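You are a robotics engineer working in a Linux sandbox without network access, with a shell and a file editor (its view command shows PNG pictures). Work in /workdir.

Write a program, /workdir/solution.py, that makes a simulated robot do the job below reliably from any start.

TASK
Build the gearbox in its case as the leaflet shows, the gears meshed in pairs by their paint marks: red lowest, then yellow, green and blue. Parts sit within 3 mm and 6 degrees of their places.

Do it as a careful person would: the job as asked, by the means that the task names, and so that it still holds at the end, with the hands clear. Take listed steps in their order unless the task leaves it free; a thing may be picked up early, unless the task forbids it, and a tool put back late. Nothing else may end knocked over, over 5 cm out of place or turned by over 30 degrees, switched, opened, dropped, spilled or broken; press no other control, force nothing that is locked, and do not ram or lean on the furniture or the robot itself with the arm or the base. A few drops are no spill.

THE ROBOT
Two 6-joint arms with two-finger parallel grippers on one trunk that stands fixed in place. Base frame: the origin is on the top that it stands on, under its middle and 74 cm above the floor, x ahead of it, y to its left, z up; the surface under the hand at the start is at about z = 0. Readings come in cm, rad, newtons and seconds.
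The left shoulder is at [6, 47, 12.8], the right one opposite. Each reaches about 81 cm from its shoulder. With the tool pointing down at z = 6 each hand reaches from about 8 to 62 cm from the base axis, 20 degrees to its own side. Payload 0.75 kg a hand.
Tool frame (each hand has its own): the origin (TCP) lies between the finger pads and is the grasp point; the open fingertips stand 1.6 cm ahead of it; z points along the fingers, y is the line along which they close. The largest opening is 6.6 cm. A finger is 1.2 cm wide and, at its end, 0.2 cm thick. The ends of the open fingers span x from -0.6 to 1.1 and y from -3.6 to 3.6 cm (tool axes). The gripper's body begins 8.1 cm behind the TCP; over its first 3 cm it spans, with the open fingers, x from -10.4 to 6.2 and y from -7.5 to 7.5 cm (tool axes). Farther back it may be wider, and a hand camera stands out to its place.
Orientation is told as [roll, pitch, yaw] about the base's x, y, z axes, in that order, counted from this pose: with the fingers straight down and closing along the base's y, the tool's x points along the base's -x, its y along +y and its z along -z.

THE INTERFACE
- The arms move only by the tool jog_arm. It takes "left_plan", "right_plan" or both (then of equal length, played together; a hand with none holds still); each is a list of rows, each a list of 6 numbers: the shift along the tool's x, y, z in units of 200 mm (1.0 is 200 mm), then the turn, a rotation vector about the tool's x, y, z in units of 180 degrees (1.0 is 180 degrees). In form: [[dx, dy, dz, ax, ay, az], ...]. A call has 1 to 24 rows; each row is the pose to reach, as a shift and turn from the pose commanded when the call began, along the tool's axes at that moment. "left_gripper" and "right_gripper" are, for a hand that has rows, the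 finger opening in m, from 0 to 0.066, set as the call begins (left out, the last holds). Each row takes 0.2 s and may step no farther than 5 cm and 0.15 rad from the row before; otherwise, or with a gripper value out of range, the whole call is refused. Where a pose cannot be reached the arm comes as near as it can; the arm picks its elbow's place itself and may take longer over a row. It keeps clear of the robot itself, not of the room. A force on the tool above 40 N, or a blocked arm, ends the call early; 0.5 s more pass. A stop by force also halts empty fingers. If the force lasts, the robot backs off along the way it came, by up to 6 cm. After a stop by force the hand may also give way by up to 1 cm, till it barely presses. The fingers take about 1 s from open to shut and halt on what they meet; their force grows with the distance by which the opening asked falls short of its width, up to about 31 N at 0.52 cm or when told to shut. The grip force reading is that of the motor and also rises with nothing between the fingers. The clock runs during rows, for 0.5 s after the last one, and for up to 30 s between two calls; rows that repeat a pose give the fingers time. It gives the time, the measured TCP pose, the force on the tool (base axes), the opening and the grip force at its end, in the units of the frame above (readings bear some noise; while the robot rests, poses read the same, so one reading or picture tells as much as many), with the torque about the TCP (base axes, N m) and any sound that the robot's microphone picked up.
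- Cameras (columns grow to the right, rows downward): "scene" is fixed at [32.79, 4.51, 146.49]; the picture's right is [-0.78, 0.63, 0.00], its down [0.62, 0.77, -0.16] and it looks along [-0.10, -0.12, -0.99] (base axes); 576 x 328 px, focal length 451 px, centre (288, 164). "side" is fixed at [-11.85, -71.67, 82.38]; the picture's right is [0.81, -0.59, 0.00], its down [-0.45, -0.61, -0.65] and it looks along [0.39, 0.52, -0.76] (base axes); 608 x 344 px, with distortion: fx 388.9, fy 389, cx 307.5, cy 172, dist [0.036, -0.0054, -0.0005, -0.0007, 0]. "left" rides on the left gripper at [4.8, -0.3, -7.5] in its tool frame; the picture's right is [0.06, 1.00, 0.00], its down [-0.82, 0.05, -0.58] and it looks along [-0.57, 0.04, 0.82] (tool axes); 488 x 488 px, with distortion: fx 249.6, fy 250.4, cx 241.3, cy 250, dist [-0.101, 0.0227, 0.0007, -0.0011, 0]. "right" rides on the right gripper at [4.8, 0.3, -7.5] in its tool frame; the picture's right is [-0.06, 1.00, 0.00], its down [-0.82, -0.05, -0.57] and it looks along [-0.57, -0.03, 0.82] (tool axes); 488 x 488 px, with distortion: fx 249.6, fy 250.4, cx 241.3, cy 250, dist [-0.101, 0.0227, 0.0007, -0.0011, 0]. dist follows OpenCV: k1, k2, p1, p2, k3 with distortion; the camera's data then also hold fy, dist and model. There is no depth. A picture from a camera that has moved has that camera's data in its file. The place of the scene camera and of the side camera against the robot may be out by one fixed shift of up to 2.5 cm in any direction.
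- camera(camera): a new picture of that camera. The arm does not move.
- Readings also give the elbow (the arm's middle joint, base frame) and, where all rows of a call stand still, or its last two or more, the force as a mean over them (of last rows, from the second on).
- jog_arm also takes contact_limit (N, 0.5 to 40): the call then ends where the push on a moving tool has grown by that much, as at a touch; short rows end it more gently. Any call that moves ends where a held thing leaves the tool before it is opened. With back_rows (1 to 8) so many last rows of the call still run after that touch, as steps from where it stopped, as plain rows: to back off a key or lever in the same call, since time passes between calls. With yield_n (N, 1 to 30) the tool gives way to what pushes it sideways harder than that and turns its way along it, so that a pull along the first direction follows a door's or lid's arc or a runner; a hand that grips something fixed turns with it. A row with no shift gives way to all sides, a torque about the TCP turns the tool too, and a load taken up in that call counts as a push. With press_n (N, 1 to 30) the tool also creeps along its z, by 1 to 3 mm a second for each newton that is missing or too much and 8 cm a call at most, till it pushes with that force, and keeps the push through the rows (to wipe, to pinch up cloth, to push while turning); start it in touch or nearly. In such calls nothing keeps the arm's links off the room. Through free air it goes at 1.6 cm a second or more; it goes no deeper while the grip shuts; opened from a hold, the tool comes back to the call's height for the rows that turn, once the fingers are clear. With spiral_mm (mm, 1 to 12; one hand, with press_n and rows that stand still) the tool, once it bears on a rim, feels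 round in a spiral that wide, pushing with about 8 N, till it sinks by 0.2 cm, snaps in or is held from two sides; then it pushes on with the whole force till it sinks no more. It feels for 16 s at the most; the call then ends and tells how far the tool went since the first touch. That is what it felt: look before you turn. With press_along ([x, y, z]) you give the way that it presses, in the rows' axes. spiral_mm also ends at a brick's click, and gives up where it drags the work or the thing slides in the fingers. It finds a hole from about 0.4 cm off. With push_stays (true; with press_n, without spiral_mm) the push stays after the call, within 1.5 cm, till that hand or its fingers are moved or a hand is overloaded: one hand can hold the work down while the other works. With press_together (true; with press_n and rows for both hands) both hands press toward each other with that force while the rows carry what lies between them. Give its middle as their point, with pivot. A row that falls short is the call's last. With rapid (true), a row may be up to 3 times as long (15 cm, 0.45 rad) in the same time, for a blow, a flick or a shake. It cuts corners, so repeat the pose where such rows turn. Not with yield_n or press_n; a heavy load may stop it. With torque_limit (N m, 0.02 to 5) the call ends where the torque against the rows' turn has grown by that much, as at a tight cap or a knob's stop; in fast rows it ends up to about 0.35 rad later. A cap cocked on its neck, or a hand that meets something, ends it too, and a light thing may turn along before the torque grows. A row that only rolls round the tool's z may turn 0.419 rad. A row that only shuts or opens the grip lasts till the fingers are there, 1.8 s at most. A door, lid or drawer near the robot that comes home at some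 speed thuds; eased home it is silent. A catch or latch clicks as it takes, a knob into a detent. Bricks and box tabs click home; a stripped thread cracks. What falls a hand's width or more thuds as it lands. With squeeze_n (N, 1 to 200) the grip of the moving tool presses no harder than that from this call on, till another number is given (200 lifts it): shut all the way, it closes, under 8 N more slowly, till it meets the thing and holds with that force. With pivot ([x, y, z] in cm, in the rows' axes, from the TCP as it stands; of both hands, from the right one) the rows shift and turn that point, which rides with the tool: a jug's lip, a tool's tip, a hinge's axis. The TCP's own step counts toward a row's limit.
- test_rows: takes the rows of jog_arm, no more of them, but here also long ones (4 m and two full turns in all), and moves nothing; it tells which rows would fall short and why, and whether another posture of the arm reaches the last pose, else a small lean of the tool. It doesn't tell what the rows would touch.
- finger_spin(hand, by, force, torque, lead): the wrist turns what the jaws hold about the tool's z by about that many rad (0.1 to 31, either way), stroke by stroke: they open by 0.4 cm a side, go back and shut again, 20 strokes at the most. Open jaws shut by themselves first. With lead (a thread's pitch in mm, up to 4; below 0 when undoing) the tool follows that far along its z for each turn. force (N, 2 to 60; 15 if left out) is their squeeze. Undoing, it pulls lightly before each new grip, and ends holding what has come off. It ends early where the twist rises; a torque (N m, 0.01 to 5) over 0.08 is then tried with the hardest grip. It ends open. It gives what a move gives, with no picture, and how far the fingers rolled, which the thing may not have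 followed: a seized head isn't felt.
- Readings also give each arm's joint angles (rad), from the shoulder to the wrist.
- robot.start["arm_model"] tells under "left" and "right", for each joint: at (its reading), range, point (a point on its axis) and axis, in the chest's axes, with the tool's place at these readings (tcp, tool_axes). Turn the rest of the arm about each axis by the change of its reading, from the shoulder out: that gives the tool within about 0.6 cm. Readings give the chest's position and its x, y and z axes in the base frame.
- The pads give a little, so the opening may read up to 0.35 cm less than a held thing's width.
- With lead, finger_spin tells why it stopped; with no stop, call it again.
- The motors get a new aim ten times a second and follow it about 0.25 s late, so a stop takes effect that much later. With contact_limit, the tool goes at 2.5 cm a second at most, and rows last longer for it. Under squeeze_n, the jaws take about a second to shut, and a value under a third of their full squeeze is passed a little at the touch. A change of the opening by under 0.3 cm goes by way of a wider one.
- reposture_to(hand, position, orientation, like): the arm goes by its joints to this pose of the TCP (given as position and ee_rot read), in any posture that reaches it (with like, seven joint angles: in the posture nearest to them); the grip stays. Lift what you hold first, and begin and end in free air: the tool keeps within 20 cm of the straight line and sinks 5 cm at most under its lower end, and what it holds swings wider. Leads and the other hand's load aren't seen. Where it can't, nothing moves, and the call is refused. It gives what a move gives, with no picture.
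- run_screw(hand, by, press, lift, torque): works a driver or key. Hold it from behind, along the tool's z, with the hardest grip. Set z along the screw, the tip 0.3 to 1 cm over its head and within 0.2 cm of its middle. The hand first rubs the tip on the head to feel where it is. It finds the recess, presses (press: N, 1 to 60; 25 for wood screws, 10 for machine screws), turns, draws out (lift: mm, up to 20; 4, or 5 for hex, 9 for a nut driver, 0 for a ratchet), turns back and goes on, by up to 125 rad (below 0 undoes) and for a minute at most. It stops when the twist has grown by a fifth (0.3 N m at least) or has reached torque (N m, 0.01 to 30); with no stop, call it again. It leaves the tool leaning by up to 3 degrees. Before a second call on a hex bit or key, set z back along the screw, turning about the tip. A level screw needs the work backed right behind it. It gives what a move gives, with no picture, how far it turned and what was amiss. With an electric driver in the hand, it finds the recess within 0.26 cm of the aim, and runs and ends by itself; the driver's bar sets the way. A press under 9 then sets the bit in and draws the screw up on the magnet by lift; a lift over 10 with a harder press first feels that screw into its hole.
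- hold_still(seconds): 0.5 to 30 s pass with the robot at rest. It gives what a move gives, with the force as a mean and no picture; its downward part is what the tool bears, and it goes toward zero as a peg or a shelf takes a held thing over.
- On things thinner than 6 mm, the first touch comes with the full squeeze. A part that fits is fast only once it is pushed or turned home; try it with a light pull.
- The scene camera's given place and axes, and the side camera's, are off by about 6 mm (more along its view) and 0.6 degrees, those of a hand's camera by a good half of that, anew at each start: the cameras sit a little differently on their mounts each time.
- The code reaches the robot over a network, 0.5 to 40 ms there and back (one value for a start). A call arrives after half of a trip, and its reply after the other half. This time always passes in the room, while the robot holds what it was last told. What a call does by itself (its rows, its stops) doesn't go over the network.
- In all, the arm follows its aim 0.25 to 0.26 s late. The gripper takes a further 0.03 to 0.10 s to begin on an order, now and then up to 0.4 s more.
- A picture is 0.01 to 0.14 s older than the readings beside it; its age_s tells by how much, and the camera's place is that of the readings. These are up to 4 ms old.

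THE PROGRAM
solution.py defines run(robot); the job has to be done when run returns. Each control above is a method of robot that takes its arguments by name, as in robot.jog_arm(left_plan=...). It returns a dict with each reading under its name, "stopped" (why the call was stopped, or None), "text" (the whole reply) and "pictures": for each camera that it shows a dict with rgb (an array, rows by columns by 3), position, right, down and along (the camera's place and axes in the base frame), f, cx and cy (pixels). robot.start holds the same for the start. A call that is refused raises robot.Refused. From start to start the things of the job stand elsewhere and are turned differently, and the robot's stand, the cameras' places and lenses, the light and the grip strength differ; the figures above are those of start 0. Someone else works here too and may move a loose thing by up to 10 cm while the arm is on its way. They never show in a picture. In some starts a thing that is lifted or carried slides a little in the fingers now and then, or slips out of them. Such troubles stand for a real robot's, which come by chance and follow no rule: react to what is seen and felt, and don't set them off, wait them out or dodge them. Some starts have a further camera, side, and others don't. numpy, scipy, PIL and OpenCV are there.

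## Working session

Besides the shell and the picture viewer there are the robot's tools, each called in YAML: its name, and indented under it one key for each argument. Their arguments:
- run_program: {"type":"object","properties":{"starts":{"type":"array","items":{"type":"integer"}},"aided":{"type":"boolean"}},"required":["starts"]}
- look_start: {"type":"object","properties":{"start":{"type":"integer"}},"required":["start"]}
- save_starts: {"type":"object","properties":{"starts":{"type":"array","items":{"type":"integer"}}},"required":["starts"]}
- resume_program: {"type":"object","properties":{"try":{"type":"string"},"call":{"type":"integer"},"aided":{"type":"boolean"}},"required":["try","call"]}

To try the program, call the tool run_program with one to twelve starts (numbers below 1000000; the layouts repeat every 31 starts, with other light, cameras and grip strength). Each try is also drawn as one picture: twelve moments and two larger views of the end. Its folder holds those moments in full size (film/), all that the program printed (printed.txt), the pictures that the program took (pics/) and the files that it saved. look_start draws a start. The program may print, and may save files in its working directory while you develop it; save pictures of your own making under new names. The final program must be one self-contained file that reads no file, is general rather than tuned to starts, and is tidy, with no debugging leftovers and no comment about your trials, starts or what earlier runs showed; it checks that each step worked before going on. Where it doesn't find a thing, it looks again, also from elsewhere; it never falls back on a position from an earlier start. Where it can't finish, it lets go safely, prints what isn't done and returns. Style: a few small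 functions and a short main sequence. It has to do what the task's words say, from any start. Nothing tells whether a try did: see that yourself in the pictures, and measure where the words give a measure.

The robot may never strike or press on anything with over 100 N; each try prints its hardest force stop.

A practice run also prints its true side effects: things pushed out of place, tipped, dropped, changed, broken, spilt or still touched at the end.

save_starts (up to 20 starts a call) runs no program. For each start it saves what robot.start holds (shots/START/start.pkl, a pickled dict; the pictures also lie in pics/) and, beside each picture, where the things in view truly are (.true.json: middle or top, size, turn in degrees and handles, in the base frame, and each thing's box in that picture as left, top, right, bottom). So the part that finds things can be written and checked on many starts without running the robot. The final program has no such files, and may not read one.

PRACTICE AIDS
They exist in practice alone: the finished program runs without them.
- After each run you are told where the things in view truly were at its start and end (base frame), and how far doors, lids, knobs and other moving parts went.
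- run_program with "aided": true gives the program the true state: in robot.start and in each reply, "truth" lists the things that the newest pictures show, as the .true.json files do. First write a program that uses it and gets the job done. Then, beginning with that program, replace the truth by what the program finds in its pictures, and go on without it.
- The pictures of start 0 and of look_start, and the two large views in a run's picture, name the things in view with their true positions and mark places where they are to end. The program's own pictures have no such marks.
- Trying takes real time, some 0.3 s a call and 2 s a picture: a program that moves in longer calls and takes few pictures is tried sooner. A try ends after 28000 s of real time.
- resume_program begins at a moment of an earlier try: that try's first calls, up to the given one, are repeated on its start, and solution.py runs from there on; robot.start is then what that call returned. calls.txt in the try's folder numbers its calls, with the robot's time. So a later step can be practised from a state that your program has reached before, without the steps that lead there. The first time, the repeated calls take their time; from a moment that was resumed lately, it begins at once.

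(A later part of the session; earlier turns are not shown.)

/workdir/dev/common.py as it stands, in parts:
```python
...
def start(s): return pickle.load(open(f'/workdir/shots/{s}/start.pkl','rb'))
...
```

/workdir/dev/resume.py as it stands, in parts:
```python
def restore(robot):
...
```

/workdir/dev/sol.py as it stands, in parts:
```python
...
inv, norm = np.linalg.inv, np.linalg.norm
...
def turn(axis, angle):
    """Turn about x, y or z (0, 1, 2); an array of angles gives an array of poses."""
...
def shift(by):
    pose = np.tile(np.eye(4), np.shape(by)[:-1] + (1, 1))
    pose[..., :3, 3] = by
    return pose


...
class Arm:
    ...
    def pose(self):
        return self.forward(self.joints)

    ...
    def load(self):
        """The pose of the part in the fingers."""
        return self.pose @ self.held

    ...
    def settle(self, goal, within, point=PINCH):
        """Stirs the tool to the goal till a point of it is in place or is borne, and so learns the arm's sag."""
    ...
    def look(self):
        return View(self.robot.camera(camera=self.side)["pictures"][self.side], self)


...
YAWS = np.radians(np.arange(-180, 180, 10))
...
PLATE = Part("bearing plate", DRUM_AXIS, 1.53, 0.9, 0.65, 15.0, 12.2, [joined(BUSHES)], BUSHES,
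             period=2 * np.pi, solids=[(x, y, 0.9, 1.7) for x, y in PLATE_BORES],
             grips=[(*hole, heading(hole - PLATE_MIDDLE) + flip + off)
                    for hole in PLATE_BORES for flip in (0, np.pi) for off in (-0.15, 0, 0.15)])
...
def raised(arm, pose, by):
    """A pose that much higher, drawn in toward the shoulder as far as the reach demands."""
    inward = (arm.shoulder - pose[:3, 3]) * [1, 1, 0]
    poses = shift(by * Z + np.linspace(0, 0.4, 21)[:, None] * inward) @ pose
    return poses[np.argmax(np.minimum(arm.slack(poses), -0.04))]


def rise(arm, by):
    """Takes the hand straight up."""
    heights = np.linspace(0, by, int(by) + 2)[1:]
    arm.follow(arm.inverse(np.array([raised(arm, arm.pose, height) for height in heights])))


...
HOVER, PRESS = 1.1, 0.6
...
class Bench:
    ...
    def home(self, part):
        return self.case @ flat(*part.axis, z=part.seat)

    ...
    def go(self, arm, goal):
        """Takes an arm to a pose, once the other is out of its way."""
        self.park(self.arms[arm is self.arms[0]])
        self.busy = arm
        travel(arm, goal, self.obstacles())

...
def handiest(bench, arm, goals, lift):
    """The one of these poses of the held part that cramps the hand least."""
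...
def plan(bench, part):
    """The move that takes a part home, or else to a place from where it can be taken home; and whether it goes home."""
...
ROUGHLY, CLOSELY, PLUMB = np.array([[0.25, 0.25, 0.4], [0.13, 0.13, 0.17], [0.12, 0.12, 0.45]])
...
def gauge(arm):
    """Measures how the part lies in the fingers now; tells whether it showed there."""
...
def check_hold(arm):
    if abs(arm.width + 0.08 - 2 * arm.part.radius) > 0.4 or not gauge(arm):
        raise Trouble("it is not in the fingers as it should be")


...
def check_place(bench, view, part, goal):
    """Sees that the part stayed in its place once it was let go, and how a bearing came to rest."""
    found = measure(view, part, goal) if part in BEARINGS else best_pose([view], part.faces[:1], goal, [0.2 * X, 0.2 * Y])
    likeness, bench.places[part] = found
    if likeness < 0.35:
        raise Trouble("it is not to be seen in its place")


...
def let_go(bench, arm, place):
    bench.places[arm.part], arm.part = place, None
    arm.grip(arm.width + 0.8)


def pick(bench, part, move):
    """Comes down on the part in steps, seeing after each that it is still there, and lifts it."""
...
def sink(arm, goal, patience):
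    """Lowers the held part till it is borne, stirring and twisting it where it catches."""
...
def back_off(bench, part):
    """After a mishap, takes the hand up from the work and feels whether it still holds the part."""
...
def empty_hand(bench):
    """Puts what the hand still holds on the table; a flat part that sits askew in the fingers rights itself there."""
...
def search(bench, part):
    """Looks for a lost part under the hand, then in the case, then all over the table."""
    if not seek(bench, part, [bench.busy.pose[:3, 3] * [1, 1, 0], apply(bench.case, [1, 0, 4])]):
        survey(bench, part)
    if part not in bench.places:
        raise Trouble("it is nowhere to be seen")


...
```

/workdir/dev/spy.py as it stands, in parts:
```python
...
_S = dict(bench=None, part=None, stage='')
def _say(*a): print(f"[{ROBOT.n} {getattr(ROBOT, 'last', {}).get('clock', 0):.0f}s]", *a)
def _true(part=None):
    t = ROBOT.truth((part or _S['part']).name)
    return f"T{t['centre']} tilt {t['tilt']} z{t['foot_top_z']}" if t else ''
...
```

```bash
cd /workdir/dev; cat src/50_parts.py src/60_plan.py
```

```text
# ---------------------------------------------------------------- the parts

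@dataclass
class Holder:
    """What a part is laid out on: how far it lifts the part, the room it takes, and its faces in the part's frame."""
    lift: float
    solids: list
    faces: list


@dataclass(eq=False)
class Part:
    """A part. Its frame has the origin in the middle of its foot, and z up."""
    name: str
    axis: tuple         # where it belongs in the case
    radius: float       # where the fingers take it
    height: float
    pinch: float        # how far above its foot they take it
    entry: float        # the height of its foot where it meets its pocket or shaft
    seat: float         # the height of its foot when it is home
    faces: list         # what locates it
    traits: list = ()   # what tells it from its like
    period: float = 0   # the turn after which it looks the same; 0 if it is round
    holder: Holder = None
    solids: list = None  # the upright cylinders it is made of: x, y, top and radius
    grips: list = None   # where it may be taken: x, y and the hand's yaw
    flank: list = ()     # how it looks when it lies on its side
    sure: float = 0.4    # the likeness at which it counts as seen

    def __post_init__(self):
        self.solids = np.array(self.solids or [(0, 0, self.height, self.radius)])
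        self.grips = np.array(self.grips or [(0, 0, yaw) for yaw in YAWS])
        self.badge, self.tries = [*self.traits, *self.faces][0], 30 + 10 * int(self.period) ** 2

    def points(self):
        return np.vstack([[x, y, z] + radius * np.vstack([spokes(8), spokes(4) / 3]) for x, y, top, radius in self.solids
                          for z in np.arange(0, top, 2.5)])


YAWS = np.radians(np.arange(-180, 180, 10))
BLOCK = Holder(0.4, [(0, 0, 2.6, 4.3)], [slab("yellow", 7, 6, shift(2.6 * Z), 0.9)])
BLOCK_BLOB = ring("yellow", -9, 3.7, 2.6, margin=1.2)
REST = Holder(1.4, [(0, 0, -1.0, 3.0), (0, -1.5, 1.0, 0.7), (0, 1.5, 1.0, 0.7)],
              [slab("blue", 4.6, 4.6, shift(-1.1 * Z), 0.6, 0.5), ridge()])
LEAFLET_SLOPE = np.pi / 3
LEAFLET = slab("light", 30, 42, shift(0.5 * Z) @ turn(1, -LEAFLET_SLOPE) @ shift(15 * X), 2.5)
PLATE_BORES = np.array([DRUM_AXIS, INPUT_AXIS, OUTPUT_AXIS]) - DRUM_AXIS
PLATE_MIDDLE = np.array([-4.1, -0.5])


def bearing(name, axis, radius, seal):
    return Part(name + " ball bearing", axis, radius, 1.1, 0.95, BOSS_TOP, POCKET_FLOOR, [ring("red", *seal, 1.1)])


def shaft(name, axis, radius, length, steel):
    body = shade(scatter(0, 0.3, np.linspace(7, length - 1, 30), 30)[0], scatter(2, 2.5, 2.6, 30)[0], steel)
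    return Part(name + " shaft", axis, radius, length, length - 2.5, 5.2, 1.8,
                [rim("plain", radius - 0.13, length, sign=-1)], [body], np.pi, BLOCK, sure=0.58)


def gear(colour, level, on, count, paint, steel):
    radius = (count + 1.5) / 10
    body = shade(scatter(1.4, radius - 0.3, 1.4, 30)[0], scatter(radius + 0.7, radius + 1, 0, 30)[0], steel)
    return Part(f"{colour} marked {on.name.split()[0]} gear", on.axis, radius, 1.4, 0.8, on.seat + on.height, 5.2 + 1.7 * level,
                [rim(colour, paint, 1.7)], [ring(colour, paint, 1.25, 1.66), teeth(radius, count, 1.5), body],
                2 * np.pi / count)


def washer(name, on, inner, outer):
    return Part(name + " shaft washer", on.axis, outer, 0.2, 0.8, on.seat + on.height, 12.0,
                [ring("yellow", inner, outer, 0.15)], [], np.pi, REST)


BEARINGS = [bearing("small", INPUT_AXIS, 1.75, (1.08, 1.43)), bearing("large", OUTPUT_AXIS, 2.0, (1.175, 1.67))]
SHAFTS = [shaft("input", INPUT_AXIS, 0.75, 13.2, 1), shaft("output", OUTPUT_AXIS, 0.85, 12.0, -1)]
GEAR_PAIRS = [[gear(colour, level, SHAFTS[0], 16 + 3 * level, 0.895, 1), gear(colour, level, SHAFTS[1], 28 - 3 * level, 0.96, -1)]
              for level, colour in enumerate(HUES)]
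WASHERS = [washer("small", SHAFTS[0], 0.755, 1.375), washer("large", SHAFTS[1], 0.855, 1.47)]
DRUM_DISC, DRUM_SKIN, DRUM_TIP = rim("light", 1.6, 8.9, 0.2), drum_skin(0.8), rim("plain", 0.4, 10.2, 0.15, -1, 0.3)
DRUM = Part("selector drum", DRUM_AXIS, 1.9, 10.2, 7.3, BOSS_TOP, 3.1, [DRUM_DISC, DRUM_SKIN, DRUM_TIP],
            [ring("light", 0.6, 1.55, 8.9, 0.35, sign=-1)], np.pi, solids=[(0, 0, 8.9, 1.9), (0, 0, 10.2, 0.6)],
            flank=[DRUM_SKIN, drum_skin(-0.1)], sure=0.45)
BUSHES = [ring("yellow", outer - 0.36, outer, 0.85, centre=hole) for hole, outer in zip(PLATE_BORES, (0.92, 1.07, 1.17))]
PLATE = Part("bearing plate", DRUM_AXIS, 1.53, 0.9, 0.65, 15.0, 12.2, [joined(BUSHES)], BUSHES,
             period=2 * np.pi, solids=[(x, y, 0.9, 1.7) for x, y in PLATE_BORES],
             grips=[(*hole, heading(hole - PLATE_MIDDLE) + flip + off)
                    for hole in PLATE_BORES for flip in (0, np.pi) for off in (-0.15, 0, 0.15)])
EMPTY_BLOCKS = [Part("empty block", None, 0, 2.6, 0, 0, 0, [ring("light", -1, 0.55, 2.6, 0.7, sign=-1)], [], np.pi, BLOCK, sure=0.8)
                for _ in range(3)]
STEPS = [BEARINGS, SHAFTS, *GEAR_PAIRS, WASHERS, [DRUM], [PLATE]]
PARTS = [part for number, step in enumerate(STEPS) for part in (step[::-1] if number % 2 else step)]


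def groups(places, apart):
    """For each place, the number of the first place that lies near it."""
    places = np.reshape(places, (-1, 3))
    return np.array([np.argmax(norm((places - place)[:, :2], axis=1) < apart) for place in places], int)


def appraise(view, part, place, reach):
    """How well the part, as it is laid out, fits near this place; and its pose."""
    faces = [*part.faces, *part.traits, *(part.holder.faces if part.holder else [])]
    return best_pose([view], faces, shift(place), [reach * X, reach * Y], [part.period / 2 * Z], tries=part.tries)


def witnesses(views, points):
    """The four nearest views that show these points."""
    showing = [view for view in views if view.shows(points) > 0.9]
    return sorted(showing, key=lambda view: norm((view.pose[:3, 3] - points[0]) * [1.5, 1.5, 1]))[:4]


def finds_laid_out(views, part):
    """The likeness and pose of the part at each place where the views may show it as it is laid out."""
    face, reach = (BLOCK_BLOB, 1.2) if part.holder is BLOCK else (part.badge, 0.4)
    lift = part.holder.lift if part.holder else 0
    places = np.vstack([face.candidates(view, np.r_[view.tool[:2, 3], lift], 24) for view in views])
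    group = groups(places, 2)
    for place in (np.median(places[group == k], 0) for k in set(group)):
        fits = [appraise(view, part, place, reach) for view in witnesses(views, place + part.height * Z + 1.5 * spokes(12))]
        if fits:
            yield np.mean(sorted(score for score, _ in fits)[-3:]), max(fits, key=lambda fit: fit[0])[1]


def finds_tumbled(views, part, centre):
    """The likeness and pose of the part wherever round centre it may rest on something, level or aslant."""
    faces, badge = [*part.faces, *part.traits], part.badge.points[0, 2] * Z
    for view, lift in itertools.product(views, (1, 4, 7, 10)):
        for place in part.badge.candidates(view, np.r_[centre[:2], lift], 17):
            showing = witnesses(views, place + badge + 1.5 * spokes(12))
            if len(showing) < 2:
                continue
            shifts = [1.7 * unit(place + badge - view.pose[:3, 3]), 0.15 * X, 0.15 * Y]
            likeness, pose = best_pose(showing, [part.badge], shift(place), shifts, [0.7 * X, 0.7 * Y], place + badge)
            mark = apply(pose, badge)
            for guess, tilt in ((shift(mark - badge), 0), (pose, 0.15)) if likeness > 0.5 else ():
                turns = [part.period / 2 * guess[:3, 2], tilt * X, tilt * Y]
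                likeness, found = best_pose(showing, faces, guess, [0.05 * X, 0.05 * Y, 0.2 * Z], turns, mark, 60 + part.tries)
                yield likeness - 0.1 * tilt, found


def finds_lying(views, part, place):
    """The likeness and pose of the part, if it lay on its side at this place."""
    centre = np.r_[place[:2], part.radius]
    showing = witnesses(views, centre + 3 * spokes(12))
    for yaw in np.arange(4) * np.pi / 4 if showing else ():
        pose = shift(centre) @ turn(2, yaw) @ turn(1, np.pi / 2) @ shift(-part.height / 2 * Z)
        yield best_pose(showing, part.flank, pose, [3.5 * X, 3.5 * Y], [0.5 * Z, 1.6 * pose[:3, 2]], centre, tries=500)


def find_parts(views, parts):
    """Gives each part the pose at the place that suits it best, no place twice."""
    finds = [(row, *find) for row, part in enumerate(parts) for find in finds_laid_out(views, part) if find[0] > part.sure - 0.1]
    finds.sort(key=lambda find: find[1])
    merits, found = np.zeros((len(parts), len(finds))), {}
    for (row, likeness, pose), spot in zip(finds, groups([pose[:3, 3] for *_, pose in finds], 3)):
        merits[row, spot], found[row, spot] = likeness - parts[row].sure + 0.1, pose
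    return {parts[pair[0]]: found[pair] for pair in zip(*linear_sum_assignment(-merits)) if pair in found}


def find_part(views, part, place, home, others):
    """The likeness and pose of the part near a place, however it lies there; the other parts' places are known."""
    finds = list(finds_laid_out(views, part) if part in SHAFTS else finds_tumbled(views, part, place))
    finds += finds_lying(views, part, place) if part.flank else []
    taken = np.vstack([apply(pose, other.solids[:, :3]) for other, pose in others.items()])
    finds = [find for find in finds if norm(taken - apply(find[1], part.height * Z), axis=1).min() > 1 + part.height / 6]
    showing = witnesses(views, apply(home, part.faces[0].points))
    if len(showing) > 1:
        finds.append(best_pose(showing, part.faces[:1], home, [0.2 * X, 0.2 * Y]))
    return max(finds, key=lambda find: find[0], default=(0, None))


def strays(views, obstacles):
    """The places on the table where something shows that is none of the known obstacles."""
    layers = []
    for view in views:
        image, places = view.from_above(np.array([55, 0, 2]), 62, 0.25)
        light = np.log(image @ GREY + 15)
        light[norm(places - view.pose[:3, 3], axis=2) > 55] = np.nan
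        layers.append(blur((light - blur(light, 2)) ** 2, 4)[::3, ::3])
    contrast, places = np.sort(layers, 0)[1], places[::3, ::3]
    free = gaps(shift(places - 2 * Z), np.zeros((1, 3)), obstacles)[..., 1:].min(-1) > 1
    return places[peaks(contrast * (free & (places[..., 0] > 2)), 0, 5, 4)]


def find_leaflet(views, case):
    frame = case @ shift(20 * X)
    showing = sorted(views, key=lambda view: -view.shows(apply(frame, LEAFLET.points)))[:16]
    return best_pose(showing, [LEAFLET], frame, [9 * case[:3, 0], 20 * case[:3, 1]], [0.35 * Z], tries=250)[1]

# ---------------------------------------------------------------- planning

LEANS = np.arange(-9, 10) * 0.1


def post(arm, inward, radius, height, lean=0.0):
    """A pose round the arm's own shoulder, inward being the bearing toward the other arm."""
    bearing = -inward * np.sign(arm.shoulder[1])
    return flat(*arm.shoulder[:2], bearing) @ shift([radius, 0, height]) @ hand(0.0, lean)


def hand_points(width):
    """Points over the outside of the hand at this opening, in the tool's frame."""
    points = []
    for back in (0, 0.6, 1.4, 2.4, 3.6, 4.5, 5.3, 6.1, 7.0):
        half, thick = min(0.5 + 0.5 * back, 3.0), min(0.2 + 0.56 * back, 3.0)
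        points += [(max(0.25 - 0.05 * back, 0) + x * half, side * (width / 2 + y * thick), 1.6 - back)
                   for x in (-1, 0, 1) for y in (0.1, 1) for side in (1, -1)]
    for x0, x1, half, z in ((-3.4, 2.6, 7.7, -8.1), (3.9, 6.3, 1.3, -6.9), (-10.6, -6, 2.3, -9.4)):
        points += itertools.product(np.linspace(x0, x1, int(x1 - x0) + 1), np.linspace(-half, half, int(2 * half) + 1), [z])
    return np.vstack([points] + [4 * spokes(16) - back * Z for back in (13, 16, 19, 22)])


def column(place, radius, top, hollow=-np.inf):
    """An obstacle (a function that tells how far points are from it): an upright cylinder or tube."""
    def gap(x, y, z):
        away = np.sqrt((x - float(place[0])) ** 2 + (y - float(place[1])) ** 2)
        return np.maximum(np.maximum(hollow - away, away - float(radius)), z - float(top))
    return gap


def columns(pose, solids):
    tops = apply(pose, np.array(solids)[:, :3])
    return [column(top, radius, top[2]) for top, (*_, radius) in zip(tops, solids)]


def wall(case):
    """The case's wall as an obstacle."""
    corners = apply(case, np.c_[RIM, RIM[:, 0]]) - case[:3, 3]
    bearings, radii = heading(corners.T), norm(RIM, axis=1)

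    def gap(x, y, z):
        x, y = x - float(case[0, 3]), y - float(case[1, 3])
        beside = np.sqrt(x * x + y * y) - np.interp(np.arctan2(y, x), bearings, radii, period=2 * np.pi)
        return np.maximum(np.abs(beside) - 0.45, z - RIM_TOP)
    return gap


def tent(pose):
    """The leaflet, folded like a tent, as an obstacle."""
    def gap(x, y, z):
        ahead, aside = (a * x + b * y + c for a, b, _, c in inv(pose)[:2].tolist())
        slope = (np.abs(ahead - 15) - 15.6) * float(np.sin(LEAFLET_SLOPE)) + z * float(np.cos(LEAFLET_SLOPE))
        return np.maximum(np.maximum(slope, z - 27), np.abs(aside) - 21.4)
    return gap


def gaps(poses, points, obstacles):
    """For each pose, how far the nearest of the tool's points is from the table and from each obstacle."""
    x, y, z = np.moveaxis(apply(poses, points), -1, 0).astype(np.float32, "C")
    return np.stack([z.min(-1)] + [gap(x, y, z).min(-1) for gap in obstacles], -1)


def pose_costs(arm, poses, points, obstacles, least=0.0, lift=0.0):
    """How cramped each pose is; infinite where the hand cannot reach it and rise from it, or does more than graze."""
    slack = np.minimum(arm.slack(poses), arm.slack(shift(lift * Z) @ poses))
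    cost = np.full(slack.shape, np.inf)
    room = gaps(poses[slack > 0], points, obstacles) - least
    nearness = 2 * np.exp(-2 * np.abs(room[:, 1:])).sum(-1) - 40 * np.minimum(room, 0).sum(-1)
    cost[slack > 0] = np.where(room.min(-1) > -0.35, nearness, np.inf)
    return cost + np.exp(-8 * np.abs(slack))


def cheapest(cost):
    return np.unravel_index(np.argmin(cost), cost.shape)


def joint_path(arm, stations, step):
    """Rows along straight joint moves through the stations."""
    path = []
    for a, b in zip(stations, stations[1:]):
        poses = arm.forward(np.linspace(a, b, 11))
        moves = between(poses[:-1], poses[1:])
        count = int(10 * max(norm(moves[:, :3], axis=1).max() / step, norm(moves[:, 3:], axis=1).max() / 0.11)) + 1
        path += list(np.linspace(a, b, count + 1)[1:]) + [b]


def raised(arm, pose, by):
    """A pose that much higher, drawn in toward the shoulder as far as the reach demands."""
    inward = (arm.shoulder - pose[:3, 3]) * [1, 1, 0]
    poses = shift(by * Z + np.linspace(0, 0.4, 21)[:, None] * inward) @ pose
    return poses[np.argmax(np.minimum(arm.slack(poses), -0.04))]


def rise(arm, by):
    """Takes the hand straight up."""
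    heights = np.linspace(0, by, int(by) + 2)[1:]
    arm.follow(arm.inverse(np.array([raised(arm, arm.pose, height) for height in heights])))


def travel(arm, goal, obstacles):
    """Goes to the goal by the lowest way that keeps clear of the obstacles."""
    carried = [apply(arm.held, arm.part.points() - droop * arm.load[2, :3]) for droop in (0, 1.5) if arm.part]
    points = np.vstack([hand_points(arm.width), *carried])
    ends = np.array([arm.pose, goal])
    needed = np.minimum(gaps(ends, points, obstacles).min(0) - 0.15, 1.5)
    best = (-np.inf, None)
    rises = sorted(itertools.product((0, 3, 6, 10, 15, 21), repeat=2), key=sum)
    for detour, heights in itertools.product((0, 0.3, 0.5, 0.7), rises):
        ways = [raised(arm, flat(*chance.normal(0, detour * by, 2)) @ end, by) for end, by in zip(ends, heights) if by]
        stations = [arm.pose, *ways, goal]
        path = joint_path(arm, arm.inverse(np.array(stations)), 2.5 if arm.part else 3.3)
        spare = np.min(gaps(arm.forward(np.vstack([path, (path[1:] + path[:-1]) / 2])), points, obstacles) - needed)
        if spare > best[0] and all(arm.slack(way) > -0.05 for way in ways):
            best = spare, path
        if best[0] >= 0:
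            break
    if best[0] < -0.7:
        raise Trouble("there is no clear way for the arm")
    arm.follow(best[1])


def viewpoint(arm, target, distance, obstacles, yaw=None, spread=0.0):
    """A clear pose from which the hand's camera looks down on the target, about that far off and at that yaw."""
    yaw = heading(target - arm.shoulder) if yaw is None else yaw
    yaws, leans, rays, extras = np.meshgrid(yaw + np.arange(-5, 6) * 0.3, np.arange(-3, 4) * 0.2,
                                            (0.15, 0.3, 0.5), (0, 3, 7, 12, 20), indexing="ij")
    sight = np.stack([-np.sin(rays), 0 * rays, np.cos(rays)], -1)
    poses = shift(target) @ hand(yaws, leans) @ shift(-arm.mount[:3, 3] - (distance + extras)[..., None] * sight)
    cost = 2 * (rays - leans) ** 2 + 0.7 * np.abs(yaws - yaw) + 0.08 * extras + spread * rays + 0.7 * np.abs(leans)
    cost[arm.slack(poses) < 0.02] = np.inf
    for batch in np.array_split(np.argsort(cost, axis=None), 20):
        options = poses.reshape(-1, 4, 4)[batch]
        total = cost.flat[batch] + pose_costs(arm, options, hand_points(6.6), obstacles, least=1.5)
        if np.isfinite(total.min()):
            return options[total.argmin()]
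    raise Trouble("there is no place to look from")
```

```bash
cd /workdir/dev; cat src/70_bench.py; cat x_sink.py; cat resume.py; cat build.sh; cat spy.py wrap.py
```

```text
# ---------------------------------------------------------------- the workplace

HOVER, PRESS = 1.1, 0.6
UNKNOWN_THINGS = column([0, 0], 200, 15)
CALIBRATION_VIEWS = ((0, 27), (0.9, 20), (1.8, 24), (2.7, 19), (0.2, 17), (-0.9, 24), (-1.8, 19), (-2.7, 22))
SURVEY_POSTS = np.array([(bearing, 21, 29, 0) for bearing in (-0.3, 0.3, 0.9, 1.5)]
                        + [(bearing, 37, 30, 0) for bearing in (1.35, 1.0, 0.65, 0.3, -0.05)]
                        + [(bearing, 49, 30, -0.22) for bearing in (0, 0.3, 0.55, 0.8, 1.1)])


class Bench:
    """The arms, and what is known of the things before them."""

    def __init__(self, robot):
        self.robot, self.arms = robot, [Arm(robot, side) for side in ("left", "right")]
        self.busy = self.arms[0]
        self.fixtures = [column([0, 0], 6, 100), column([-10, 0], 9, 100)]
        self.fixtures += [column(arm.shoulder, *size) for arm in self.arms for size in ((11.5, 8.2), (9.5, 19))]
        self.case, self.places, self.holders, self.built = None, {}, {}, []

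    def home(self, part):
        return self.case @ flat(*part.axis, z=part.seat)

    def over_case(self):
        return column(self.case[:3, 3], 10, 9)

    def obstacles(self, but=None):
        found = self.fixtures + ([] if self.places else [UNKNOWN_THINGS])
        for part, pose in self.holders.items():
            found += columns(pose, part.holder.solids)
        for part, pose in self.places.items():
            sideways = norm(pose[:2, 2])
            for x, y, top, radius in part.solids if part is not but else ():
                ends = apply(pose, [[x, y, z] for z in np.linspace(top, 0, int(1 + sideways * top / 2))])
                found += [column(end, radius, end[2] + sideways * radius) for end in ends]
        return found

    def park(self, arm):
        rest = post(arm, 0.1, 26, 24)
        if norm((arm.pose - rest)[:3, 3]) > 3:
            travel(arm, rest, self.obstacles())

    def go(self, arm, goal):
        """Takes an arm to a pose, once the other is out of its way."""
        self.park(self.arms[arm is self.arms[0]])
        self.busy = arm
        travel(arm, goal, self.obstacles())

    def look_at(self, place, targets, distance, yaw=None):
        """Pictures taken above these targets by the arm that is nearest to the place, as far as it gets there."""
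        arm, views = min(self.arms, key=lambda arm: norm(arm.shoulder - place)), []
        for target in targets:
            with suppress(Trouble):
                self.go(arm, viewpoint(arm, target, distance, self.obstacles(), yaw))
                arm.grip(6.6)
                views.append(arm.look())
        return views


def calibrate(bench):
    """Finds the case and, by looking at it from many sides, where the hands and their cameras truly are."""
    for arm in bench.arms:
        bench.park(arm)
    scene = View(bench.robot.camera(camera="scene")["pictures"]["scene"])
    rough = search_outline(scene, polygon(RIM, RIM_TOP, 0.3), [35, 0], 40, 0.3, np.arange(-np.pi, np.pi, 0.08))[1]
    case, sightings = None, []
    for arm in sorted(bench.arms, key=lambda arm: norm(arm.shoulder - rough[:3, 3])):
        for roll, distance in CALIBRATION_VIEWS:
            middle = apply(rough if case is None else case, [1, 0, RIM_TOP])
            bench.go(arm, viewpoint(arm, middle, distance, bench.obstacles(), heading(middle - arm.shoulder) + roll, spread=2))
            view = arm.look()
            pose, points, holes = match_bolt_holes(dark_holes(view, middle, 18), case)
            if len(points) >= (7 if case is None else 5):
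                sightings.append(Sighting(view, points, view.project(holes)))
                case, = adjust(bench.arms, [(pose if case is None else case, sightings)], 5)
    views = [sighting.view for sighting in sightings]
    if min(sum(view.arm is arm for view in views) for arm in bench.arms) < 4:
        raise Trouble("the case was not found")
    for reach in (3, 1.5):
        case, = adjust(bench.arms, [(case, [Match(view, case, CASE_OUTLINE, reach, GREY, 8) for view in views])], 0.4)
    for arm in bench.arms:
        arm.white = white_of([view for view in views if view.arm is arm], case)
    bench.case = case
    bench.fixtures += [wall(case), *columns(case, CASE_SOLIDS)]


def look_around(bench):
    """Pictures of the whole table, each time from somewhat different places."""
    views = []
    for arm in bench.arms:
        arm.grip(6.6)
        for place in SURVEY_POSTS + chance.uniform(-1, 1, 4) * [0.08, 1, 0, 0]:
            bench.go(arm, post(arm, *place))
            views.append(arm.look())
    return views


def right_way_round(bench, pose):
    """Tells the lying drum's ends apart by their pins: the longer one is its foot."""
    ends, excess = [pose, pose @ shift(10.5 * Z) @ turn(0, np.pi)], [0.12, 0.12]
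    for k, end in enumerate(ends):
        for view in bench.look_at(pose[:3, 3], [apply(end, 19 * Z)], 10, heading(-end[:3, 2])):
            likeness, end = locate(view, DRUM, end, 0.8)
            sharpness, tip = best_pose([view], [DRUM_TIP], end @ shift(0.15 * Z), [0.25 * end[:3, 2]])
            if min(likeness, sharpness) > DRUM.sure:
                excess[k] = between(end, tip)[2]
    return ends[np.argmin(excess)]


def seek(bench, part, places):
    """Looks closely at one place after another till the part shows; tells whether it did."""
    for place in places:
        views = bench.look_at(place, [*(place + 7 * spokes(5)), place], 27)
        likeness, pose = find_part(views, part, place, bench.home(part), bench.places)
        if likeness > max(part.sure, 0.5):
            bench.places[part] = right_way_round(bench, pose) if part is DRUM and pose[2, 2] < 0.3 else pose
            return True
    return False


def survey(bench, sought=None):
    """Looks over the whole table, and then closely for the sought part and for any that did not show."""
    views = look_around(bench)
    if not bench.places:
        bench.fixtures.append(tent(find_leaflet(views, bench.case)))
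    bench.places = find_parts(views, [part for part in PARTS + EMPTY_BLOCKS if part not in bench.built])
    bench.holders = {part: pose for part, pose in bench.places.items() if part.holder} | bench.holders
    bench.places.update({part: bench.home(part) for part in bench.built})
    for part in PARTS:
        if part is sought or part not in bench.places:
            hints = [bench.places.pop(part)[:3, 3]] if part in bench.places else []
            seek(bench, part, [*hints, *strays(views, bench.obstacles() + [bench.over_case()])])


@dataclass
class Move:
    """A way to carry a part: the arm, its grasp in the part's frame, and the pose in which the part ends."""
    cost: float
    arm: Arm
    grasp: np.ndarray
    goal: np.ndarray


def opening(part):
    return min(2 * part.radius + (2.2 if part.holder or part is DRUM else 1.2), 6.6)


def best_move(bench, part, place, goal, lift):
    """The least cramped move from a place to a goal; a round part may turn about the upright on its way."""
    corner = 0.5 * (np.cos(LEANS) + np.abs(np.sin(LEANS)) - 1)
    pinches = shift((part.pinch + corner)[:, None] * Z) @ hand(0, LEANS) @ shift(-PINCH)
    grips = np.array([flat(*grip) for grip in part.grips])
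    turns_freely = part is not PLATE and goal[2, 2] > 0.9
    ends = turn(2, YAWS) if turns_freely else grips
    linked = np.zeros((len(grips), len(ends))) if turns_freely else np.where(np.eye(len(grips)), 0, np.inf)
    picks, puts, obstacles = place @ grips[:, None] @ pinches, goal @ ends[:, None] @ pinches, bench.obstacles(part)
    jaws, moves = np.vstack([hand_points(opening(part)), hand_points(2 * part.radius)[:12]]), []
    leaning = 8 * (LEANS - 0.1) ** 2 if part in WASHERS else 2 * (LEANS + 0.1) ** 2
    for arm in bench.arms:
        pick = pose_costs(arm, picks, jaws, obstacles, lift=3.5) + 5 * np.abs(picks[..., 2, 1])
        put = pose_costs(arm, puts, hand_points(2 * part.radius + 0.7), obstacles, lift=lift)
        first, last = arm.inverse(picks)[:, None, :, 5], arm.inverse(puts)[..., 5]
        cost = pick[:, None] + put + linked[..., None] + leaning + 0.1 * (np.abs(first) + np.abs(first - last))
        cost[..., LEANS < (-0.65 if part.height > 5 else -1)] = np.inf
        grip, end, lean = cheapest(cost)
        moves.append(Move(cost.min(), arm, grips[grip] @ pinches[lean], goal @ ends[end] @ inv(grips[grip])))
    return min(moves, key=lambda move: move.cost)


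def free_spots(bench, part, pose, count):
    """Some poses on the table, within both arms' reach, where the part has room; on its side if it is so now."""
    spots = shift(chance.uniform([12, -25, 0], [42, 25, 0], (400, 3))) @ turn(2, chance.uniform(-np.pi, np.pi, 400))
    if pose[2, 2] < 0.3:
        spots = spots @ shift(part.radius * Z - pose[:3, 3]) @ pose
    room = gaps(spots, part.points(), bench.obstacles(part) + [bench.over_case()])[:, 1:].min(1)
    return spots[np.argsort(-np.minimum(room, 4))[:count]]


def handiest(bench, arm, goals, lift):
    """The one of these poses of the held part that cramps the hand least."""
    poses = goals @ inv(arm.held)
    cost = pose_costs(arm, poses, hand_points(arm.width + 0.7), bench.obstacles(), -PRESS * (arm.part in WASHERS), lift)
    if np.isinf(cost.min()):
        raise Trouble("it cannot be put there as it is held")
    return goals[np.argmin(cost + 0.1 * np.abs(arm.inverse(poses)[:, 5] - arm.joints[5]))]


def plan(bench, part):
    """The move that takes a part home, or else to a place from where it can be taken home; and whether it goes home."""
    place, home, lift = bench.places[part], bench.home(part), part.entry - part.seat + HOVER + 0.2
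    direct = best_move(bench, part, place, home, lift)
    options = [(direct.cost, direct)]
    for spot in free_spots(bench, part, place, 30) if direct.cost > 9 and not part.holder else ():
        relay = best_move(bench, part, place, spot, 3.5)
        options.append((4 + relay.cost + best_move(bench, part, spot, home, lift).cost, relay))
    cost, move = min(options, key=lambda option: option[0])
    if np.isinf(cost):
        raise Trouble("no hand can take it to its place")
    return move, move is direct



def run(robot):
    if 'left_position' not in robot.start: robot.start = robot.hold_still(seconds=0.5)
    bench, part = restore(robot); _S['part'] = part
    move, _ = plan(bench, part); pick(bench, part, move); arm = move.arm
    lift = part.entry - part.seat + HOVER; t0 = robot.start['clock']
    for off in [(0, 0), (0.2, 0), (-0.2, 0), (0, 0.2), (0.15, -0.15), (0.1, 0), (-0.1, 0), (0, 0), (0, 0)]:
        if ROBOT.last['clock'] > t0 + 330: break
        try:
            goal = handiest(bench, arm, bench.home(part) @ turn(2, YAWS * (part is not PLATE)), lift)
            hover = shift(lift * Z) @ goal
            bench.go(arm, raised(arm, hover @ inv(arm.held), 1)); check_hold(arm)
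            offset = off[0] * np.cross(arm.pose[:3, 1], Z) + off[1] * arm.pose[:3, 1] * [1, 1, 0]
            arm.settle(shift(offset) @ hover @ inv(arm.held), PLUMB, arm.held[:3, 3])
            print('TRY', off)
            sink(arm, goal[:3, 3] + offset, 1)
            gauge(arm); low = arm.load[:3, 2] * [1, 1, 0]
            if norm(low) > 0.05:
                for step in (0.8 * unit(low) - 0.3 * Z, 0.3 * unit(low) - 0.7 * Z, -0.9 * unit(low)):
                    arm.nudge(step, 0.4); _say('   push', low, _true(), ROBOT.last[arm.side + '_wrist_force'])
                arm.follow(arm.joints[None]); gauge(arm)
            rise(arm, max(hover[2, 3] + 0.5 - arm.load[2, 3], 1))
        except Trouble as t:
            print('trouble', t); back_off(bench, part); empty_hand(bench)
            if part not in bench.places: search(bench, part)
            move, _ = plan(bench, part); pick(bench, part, move); arm = move.arm


def restore(robot):
    import pickle
    D = pickle.load(open('/workdir/dev/states.pkl', 'rb'))
    key = min(D, key=lambda k: norm(np.r_[D[k]['left'], D[k]['right']] - np.r_[robot.start['left_position'], robot.start['right_position']]) + 0.001 * abs(D[k]['clock'] - robot.start['clock']))
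    d, now = D[key], robot.start; print('resuming', key, d['part'])
    robot.start = d['start']; bench = Bench(robot); robot.start = now; s = d['state']
    for arm, k in zip(bench.arms, s['arms']):
        arm.offsets, arm.mount_error, arm.white, arm.sag, arm.aim = k['offsets'], k['mount_error'], k['white'], k['sag'], k['aim']; arm.read(now)
    P = {p.name: p for p in PARTS + EMPTY_BLOCKS}
    bench.case = s['case']; bench.fixtures += [wall(s['case']), *columns(s['case'], CASE_SOLIDS), tent(s['leaflet'])]; _S.update(leaflet=s['leaflet'], bench=bench)
    bench.places = {P[k]: v for k, v in s['places'].items()}; bench.holders = {P[k]: v for k, v in s['holders'].items()}; bench.built = [P[k] for k in s['built']]
    return bench, P[d['part']]
#!/bin/bash
# build.sh [experiment.py]: library (+ experiment) + logging wrapper -> solution.py; library alone -> dev/sol.py
cd /workdir/dev; cat src/*.py > sol.py; cat sol.py $@ wrap.py > ../solution.py; python3 -c "import ast;ast.parse(open('/workdir/solution.py').read())"


# ---- development logging (wrappers only)
def _ab(n): return ''.join(w[0] for w in n.replace('marked ', '').split())
_S = dict(bench=None, part=None, stage='')
def _say(*a): print(f"[{ROBOT.n} {getattr(ROBOT, 'last', {}).get('clock', 0):.0f}s]", *a)
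def _true(part=None):
    t = ROBOT.truth((part or _S['part']).name)
    return f"T{t['centre']} tilt {t['tilt']} z{t['foot_top_z']}" if t else ''
def _spy(name, after=None, before=None, owner=None, stage=None):
    f = getattr(owner, name) if owner else globals()[name]
    def g(*a, **k):
        old = _S['stage']; _S['stage'] = stage or old
        if before: before(*a, **k)
        try: r = f(*a, **k)
        finally: _S['stage'] = old
        if after: after(r, *a, **k)
        return r
    setattr(owner, name, g) if owner else globals().__setitem__(name, g)
def _state():
    b = _S['bench']
    return dict(case=b.case, arms=[dict(offsets=a.offsets.copy(), mount_error=a.mount_error.copy(), white=a.white, sag=a.sag.copy(), aim=a.aim.copy(), held=a.held) for a in b.arms],
                places={p.name: q for p, q in b.places.items()}, holders={p.name: q for p, q in b.holders.items()}, built=[p.name for p in b.built], leaflet=_S.get('leaflet'))
def _install(b, p):
    _S.update(part=p, bench=b); ROBOT.tag(begin=p.name, state=_state()); _say('=====', p.name, _true())
_spy('calibrate', lambda r, b: _say('case', b.case[:2, 3]), lambda b: _S.update(bench=b), stage='case')
_spy('seek', stage='close'); _spy('right_way_round', lambda r, b, p: _say('drum', r[:3, 3], r[:3, 2], _true(DRUM)), stage='ends'); _spy('look_around', stage='survey'); _spy('pick', stage='hover'); _spy('close_on', stage='closed'); _spy('fit', stage='fit')
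_spy('find_leaflet', lambda r, *a: _S.update(leaflet=r))
_spy('look', lambda r, arm: ROBOT.tag(tag=_S['stage'] if arm.part or _S['stage'] != 'fit' else 'after', part=_S['part'] and _S['part'].name, state=_state()), owner=Arm)
_spy('install', lambda r, b, p: _say('DONE', _ab(p.name), _true()), _install)
_spy('find_part', lambda r, v, p, c, h, o: _say('find', _ab(p.name), 'at', c, len(v), '%.2f' % r[0], *([r[1][:3, 3], r[1][:3, 2]] if r[0] else []), _true(p)))
_spy('survey', lambda r, b, *a: _say('stock; off:', [(_ab(p.name), b.places[p][:3, 3] if p in b.places else None) for p in PARTS if p not in b.places or ROBOT.truth(p.name) and norm(b.places[p][:2, 3] - ROBOT.truth(p.name)['centre'][:2]) > (4.5 if p is PLATE else 1.8)]))
_spy('plan', lambda r, *a: _say('plan', r[0].arm.side, 'lean %.1f roll %.1f cost %.1f' % (np.arcsin(r[0].grasp[2, 0]), r[0].arm.inverse(r[0].goal @ r[0].grasp)[5], r[0].cost), 'home' if r[1] else 'RELAY'))
def _bp(r, views, faces, pose, shifts, turns=(), centre=None, tries=0):
    if _S['stage'] in ('hover', 'closed', 'fit', 'plumb', 'ends'):
        c = pose[:3, 3] if centre is None else centre; F = shift(c) @ turn(2, heading(views[0].tool[:3, 1]) - np.pi / 2)
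        d = between(F, r[1] @ inv(pose) @ F); print('      see', _S['stage'], round(r[0], 2), d[:3], d[3:] if norm(d[3:]) > 1e-4 else '')
_spy('best_pose', _bp); _spy('check_plumb', stage='plumb')
_spy('settle', lambda r, arm, goal, within, point=PINCH: _say('  settle', ROBOT.n - _S['n'] - 1, apply(arm.pose, point) - apply(goal, point), _true()), lambda *a, **k: _S.update(n=ROBOT.n), Arm)
_spy('stir', lambda r, arm, *a: arm.part and _S.setdefault('zs', []).append((arm.pose @ arm.held)[2, 3]), owner=Arm)
_spy('grip', lambda r, arm, w: w == 0 and _say('  closed', arm.width, _true()), owner=Arm)
_spy('sink', lambda r, arm, goal, *a: _say('  sink', np.array(_S['zs']) - goal[2], _true()), lambda *a: _S.update(zs=[]))
class _Abort(Exception): pass
def _eh(b, p):
    _S[p] = _S.get(p, 0) + 1
    if _S[p] >= 3: raise _Abort()
_spy('back_off', None, _eh)


class Logged:
    def __init__(s, robot):
        s.robot, s.start, s.Refused, s.log, s.n = robot, robot.start, robot.Refused, [dict(call='start', r=robot.start)], 0
        s.last = robot.start
    def __getattr__(s, name):
        def call(**kw):
            r = getattr(s.robot, name)(**kw); s.n += 1
            s.log.append(dict(call=name, kw=kw, r=r))
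            if name != 'camera': s.last = r
            return r
        return call
    def tag(s, **kw): s.log[-1].update(kw)
    def truth(s, name):
        for l in s.log[::-1]:
            for t in l['r'].get('truth', []):
                if t['name'] == name: return t
_run = run
def run(robot):
    import pickle
    global ROBOT
    np.set_printoptions(precision=2, suppress=True, linewidth=200)
    ROBOT = Logged(robot)
    import contextlib
    try:
        with open('out.txt', 'w') as f, contextlib.redirect_stdout(f): _run(ROBOT)
    except _Abort: pass
    finally: pickle.dump(ROBOT.log, open('log.pkl', 'wb'))
```

```bash
cd /workdir/dev; cat > x_sink.py <<'EOF'


def run(robot):
    if 'left_position' not in robot.start: robot.start = robot.hold_still(seconds=0.5)
    bench, part = restore(robot); _S['part'] = part
    lift = part.entry - part.seat + HOVER; t0 = robot.start['clock']
    for off in [(0.2, 0), (-0.2, 0), (0, 0.2), (0.15, -0.15), (0.1, 0), (-0.1, 0), (0, 0), (0.3, 0), (-0.3, 0), (0, -0.3)]:
        if ROBOT.last['clock'] > t0 + 420: break
        try:
            move, _ = plan(bench, part); pick(bench, part, move); arm = move.arm
            goal = handiest(bench, arm, bench.home(part) @ turn(2, YAWS * (part is not PLATE)), lift)
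            hover = shift(lift * Z) @ goal
            bench.go(arm, raised(arm, hover @ inv(arm.held), 1)); check_hold(arm)
            offset = off[0] * np.cross(arm.pose[:3, 1], Z) + off[1] * arm.pose[:3, 1] * [1, 1, 0]
            arm.settle(shift(offset) @ hover @ inv(arm.held), PLUMB, arm.held[:3, 3])
            print('TRY', off)
            sink(arm, goal[:3, 3] + offset, 2)
            gauge(arm); _say('   before release', arm.load[:3, 3] - goal[:3, 3], arm.load[:3, 2], _true())
            let_go(bench, arm, goal); rise(arm, lift + 0.5); check_place(bench, arm.look(), part, goal)
            _say('   RELEASED', bench.places[part][:3, 3] - goal[:3, 3], bench.places[part][:3, 2], _true())
        except Trouble as t:
            print('trouble', t); back_off(bench, part); empty_hand(bench)
            if part not in bench.places: search(bench, part)
EOF
./build.sh spy.py resume.py x_sink.py
```

```text
(no output)
```

resume_program:
  try: "022_start37"
  call: 125
  aided: true

```text
start 37: the program ran to its end; ended at 411 s after 165 calls; force stops 0; side effects: none; picture: runs/026_start37/film.png
truly, at the start (base frame, cm): small ball bearing middle [25.1, 17.8, 0.6], turned 142.0 degrees; input shaft middle [47.9, 23.7, 7.0], turned -106.0 degrees; red marked input gear middle [37.0, 19.7, 0.9], turned -99.0 degrees; yellow marked input gear middle [29.5, 24.8, 0.9], turned -61.0 degrees; green marked input gear middle [34.3, 36.9, 0.9], turned 150.0 degrees; blue marked input gear middle [12.5, 32.8, 0.9], turned 91.0 degrees; small shaft washer middle [26.7, 32.2, 1.5], turned -103.0 degrees; large ball bearing middle [45.3, -28.3, 0.6], turned -145.0 degrees; output shaft middle [44.2, -16.3, 6.4], turned -102.0 degrees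; red marked output gear middle [13.7, -16.3, 0.9], turned 112.0 degrees; yellow marked output gear middle [35.2, -23.5, 0.9], turned -126.0 degrees; green marked output gear middle [26.8, -0.8, 0.9], turned 157.0 degrees; blue marked output gear middle [32.4, -9.8, 0.9], turned 79.0 degrees; large shaft washer middle [36.9, -35.8, 1.5], turned -87.0 degrees; selector drum middle [60.9, 32.7, 5.1], turned 111.0 degrees; bearing plate middle [11.8, -31.6, 0.5], turned 18.0 degrees
truly, at the end (base frame, cm): small ball bearing middle [37.0, 7.2, 4.7], turned 112.0 degrees; input shaft middle [47.9, 23.7, 7.0], turned -106.0 degrees; red marked input gear middle [37.0, 19.7, 0.9], turned -99.0 degrees; yellow marked input gear middle [29.5, 24.8, 0.9], turned -61.0 degrees; green marked input gear middle [34.3, 36.9, 0.9], turned 150.0 degrees; blue marked input gear middle [12.5, 32.8, 0.9], turned 91.0 degrees; small shaft washer middle [26.7, 32.2, 1.5], turned -103.0 degrees; large ball bearing middle [37.0, 2.8, 4.7], turned -98.0 degrees; output shaft middle [44.2, -16.3, 6.4], turned -102.0 degrees; red marked output gear middle [13.7, -16.3, 0.9], turned 112.0 degrees; yellow marked output gear middle [35.2, -23.5, 0.9], turned -126.0 degrees; green marked output gear middle [26.8, -0.8, 0.9], turned 157.0 degrees; blue marked output gear middle [32.4, -9.8, 0.9], turned 79.0 degrees; large shaft washer middle [36.9, -35.8, 1.5], turned -87.0 degrees; selector drum middle [60.9, 32.7, 5.1], turned 111.0 degrees; bearing plate middle [11.8, -31.6, 0.5], turned 18.0 degrees
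```

```bash
cd /workdir; grep -v "see \|settle\|closed" runs/026_start37/out.txt | cut -c1-200
```

```text
resuming ('022_start37', 126) large ball bearing
[0 198s] plan right lean -0.2 roll -0.6 cost 1.6 home
TRY (0.2, 0)
[28 245s]   sink [0.85 0.65 0.33 0.35 0.31 0.3 ] T[37.0, 3.0, 5.0] tilt 11 z[4.0, 6.0]
[29 245s]    before release [-0.02  0.32  0.42] [-0.03 -0.18  0.98] T[37.0, 3.0, 5.0] tilt 11 z[4.0, 6.0]
[32 248s]    RELEASED [-0.03  0.25  0.42] [-0.02 -0.2   0.98] T[37.0, 3.0, 5.0] tilt 11 z[4.0, 6.0]
[32 248s] plan left lean -0.2 roll 0.7 cost 2.4 home
TRY (-0.2, 0)
[59 293s]   sink [1.41 1.   0.63 0.55 0.28 0.3  0.3 ] T[37.0, 2.8, 4.9] tilt 4 z[4.2, 5.6]
[60 293s]    before release [0.15 0.02 0.3 ] [-0.01 -0.07  1.  ] T[37.0, 2.8, 4.9] tilt 4 z[4.2, 5.6]
[63 295s]    RELEASED [0.13 0.09 0.09] [0. 0. 1.] T[37.0, 2.8, 4.7] tilt 0 z[4.1, 5.2]
[63 295s] plan left lean -0.1 roll 0.7 cost 2.8 home
TRY (0, 0.2)
[87 327s]   sink [1.31 1.05 0.72 0.21 0.16] T[37.0, 2.8, 4.7] tilt 0 z[4.1, 5.2]
[88 327s]    before release [0.13 0.05 0.07] [ 0. -0.  1.] T[37.0, 2.8, 4.7] tilt 0 z[4.1, 5.2]
[91 330s]    RELEASED [0.12 0.04 0.09] [0. 0. 1.] T[37.0, 2.8, 4.7] tilt 0 z[4.1, 5.2]
[91 330s] plan left lean -0.1 roll 0.7 cost 2.8 home
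trouble the left arm was stopped (stopped in row 5 (left hand): the held thing left the tool; the commanded pose is now the measured one)
[122 359s] find lbb at [36.8   3.29  0.  ] 6 0.95 [37.    2.93  4.11] [0. 0. 1.] T[37.0, 2.8, 4.7] tilt 0 z[4.1, 5.2]
[122 359s] plan left lean -0.1 roll 0.7 cost 3.0 home
trouble the left arm was stopped (stopped in row 5 (left hand): the held thing left the tool; the commanded pose is now the measured one)
[154 396s] find lbb at [36.91  3.31  0.  ] 6 0.96 [37.02  2.91  4.08] [0. 0. 1.] T[37.0, 2.8, 4.7] tilt 0 z[4.1, 5.2]
[154 396s] plan left lean -0.1 roll 0.7 cost 3.1 home
trouble the left arm was stopped (stopped in row 5 (left hand): the held thing left the tool; the commanded pose is now the measured one)
```

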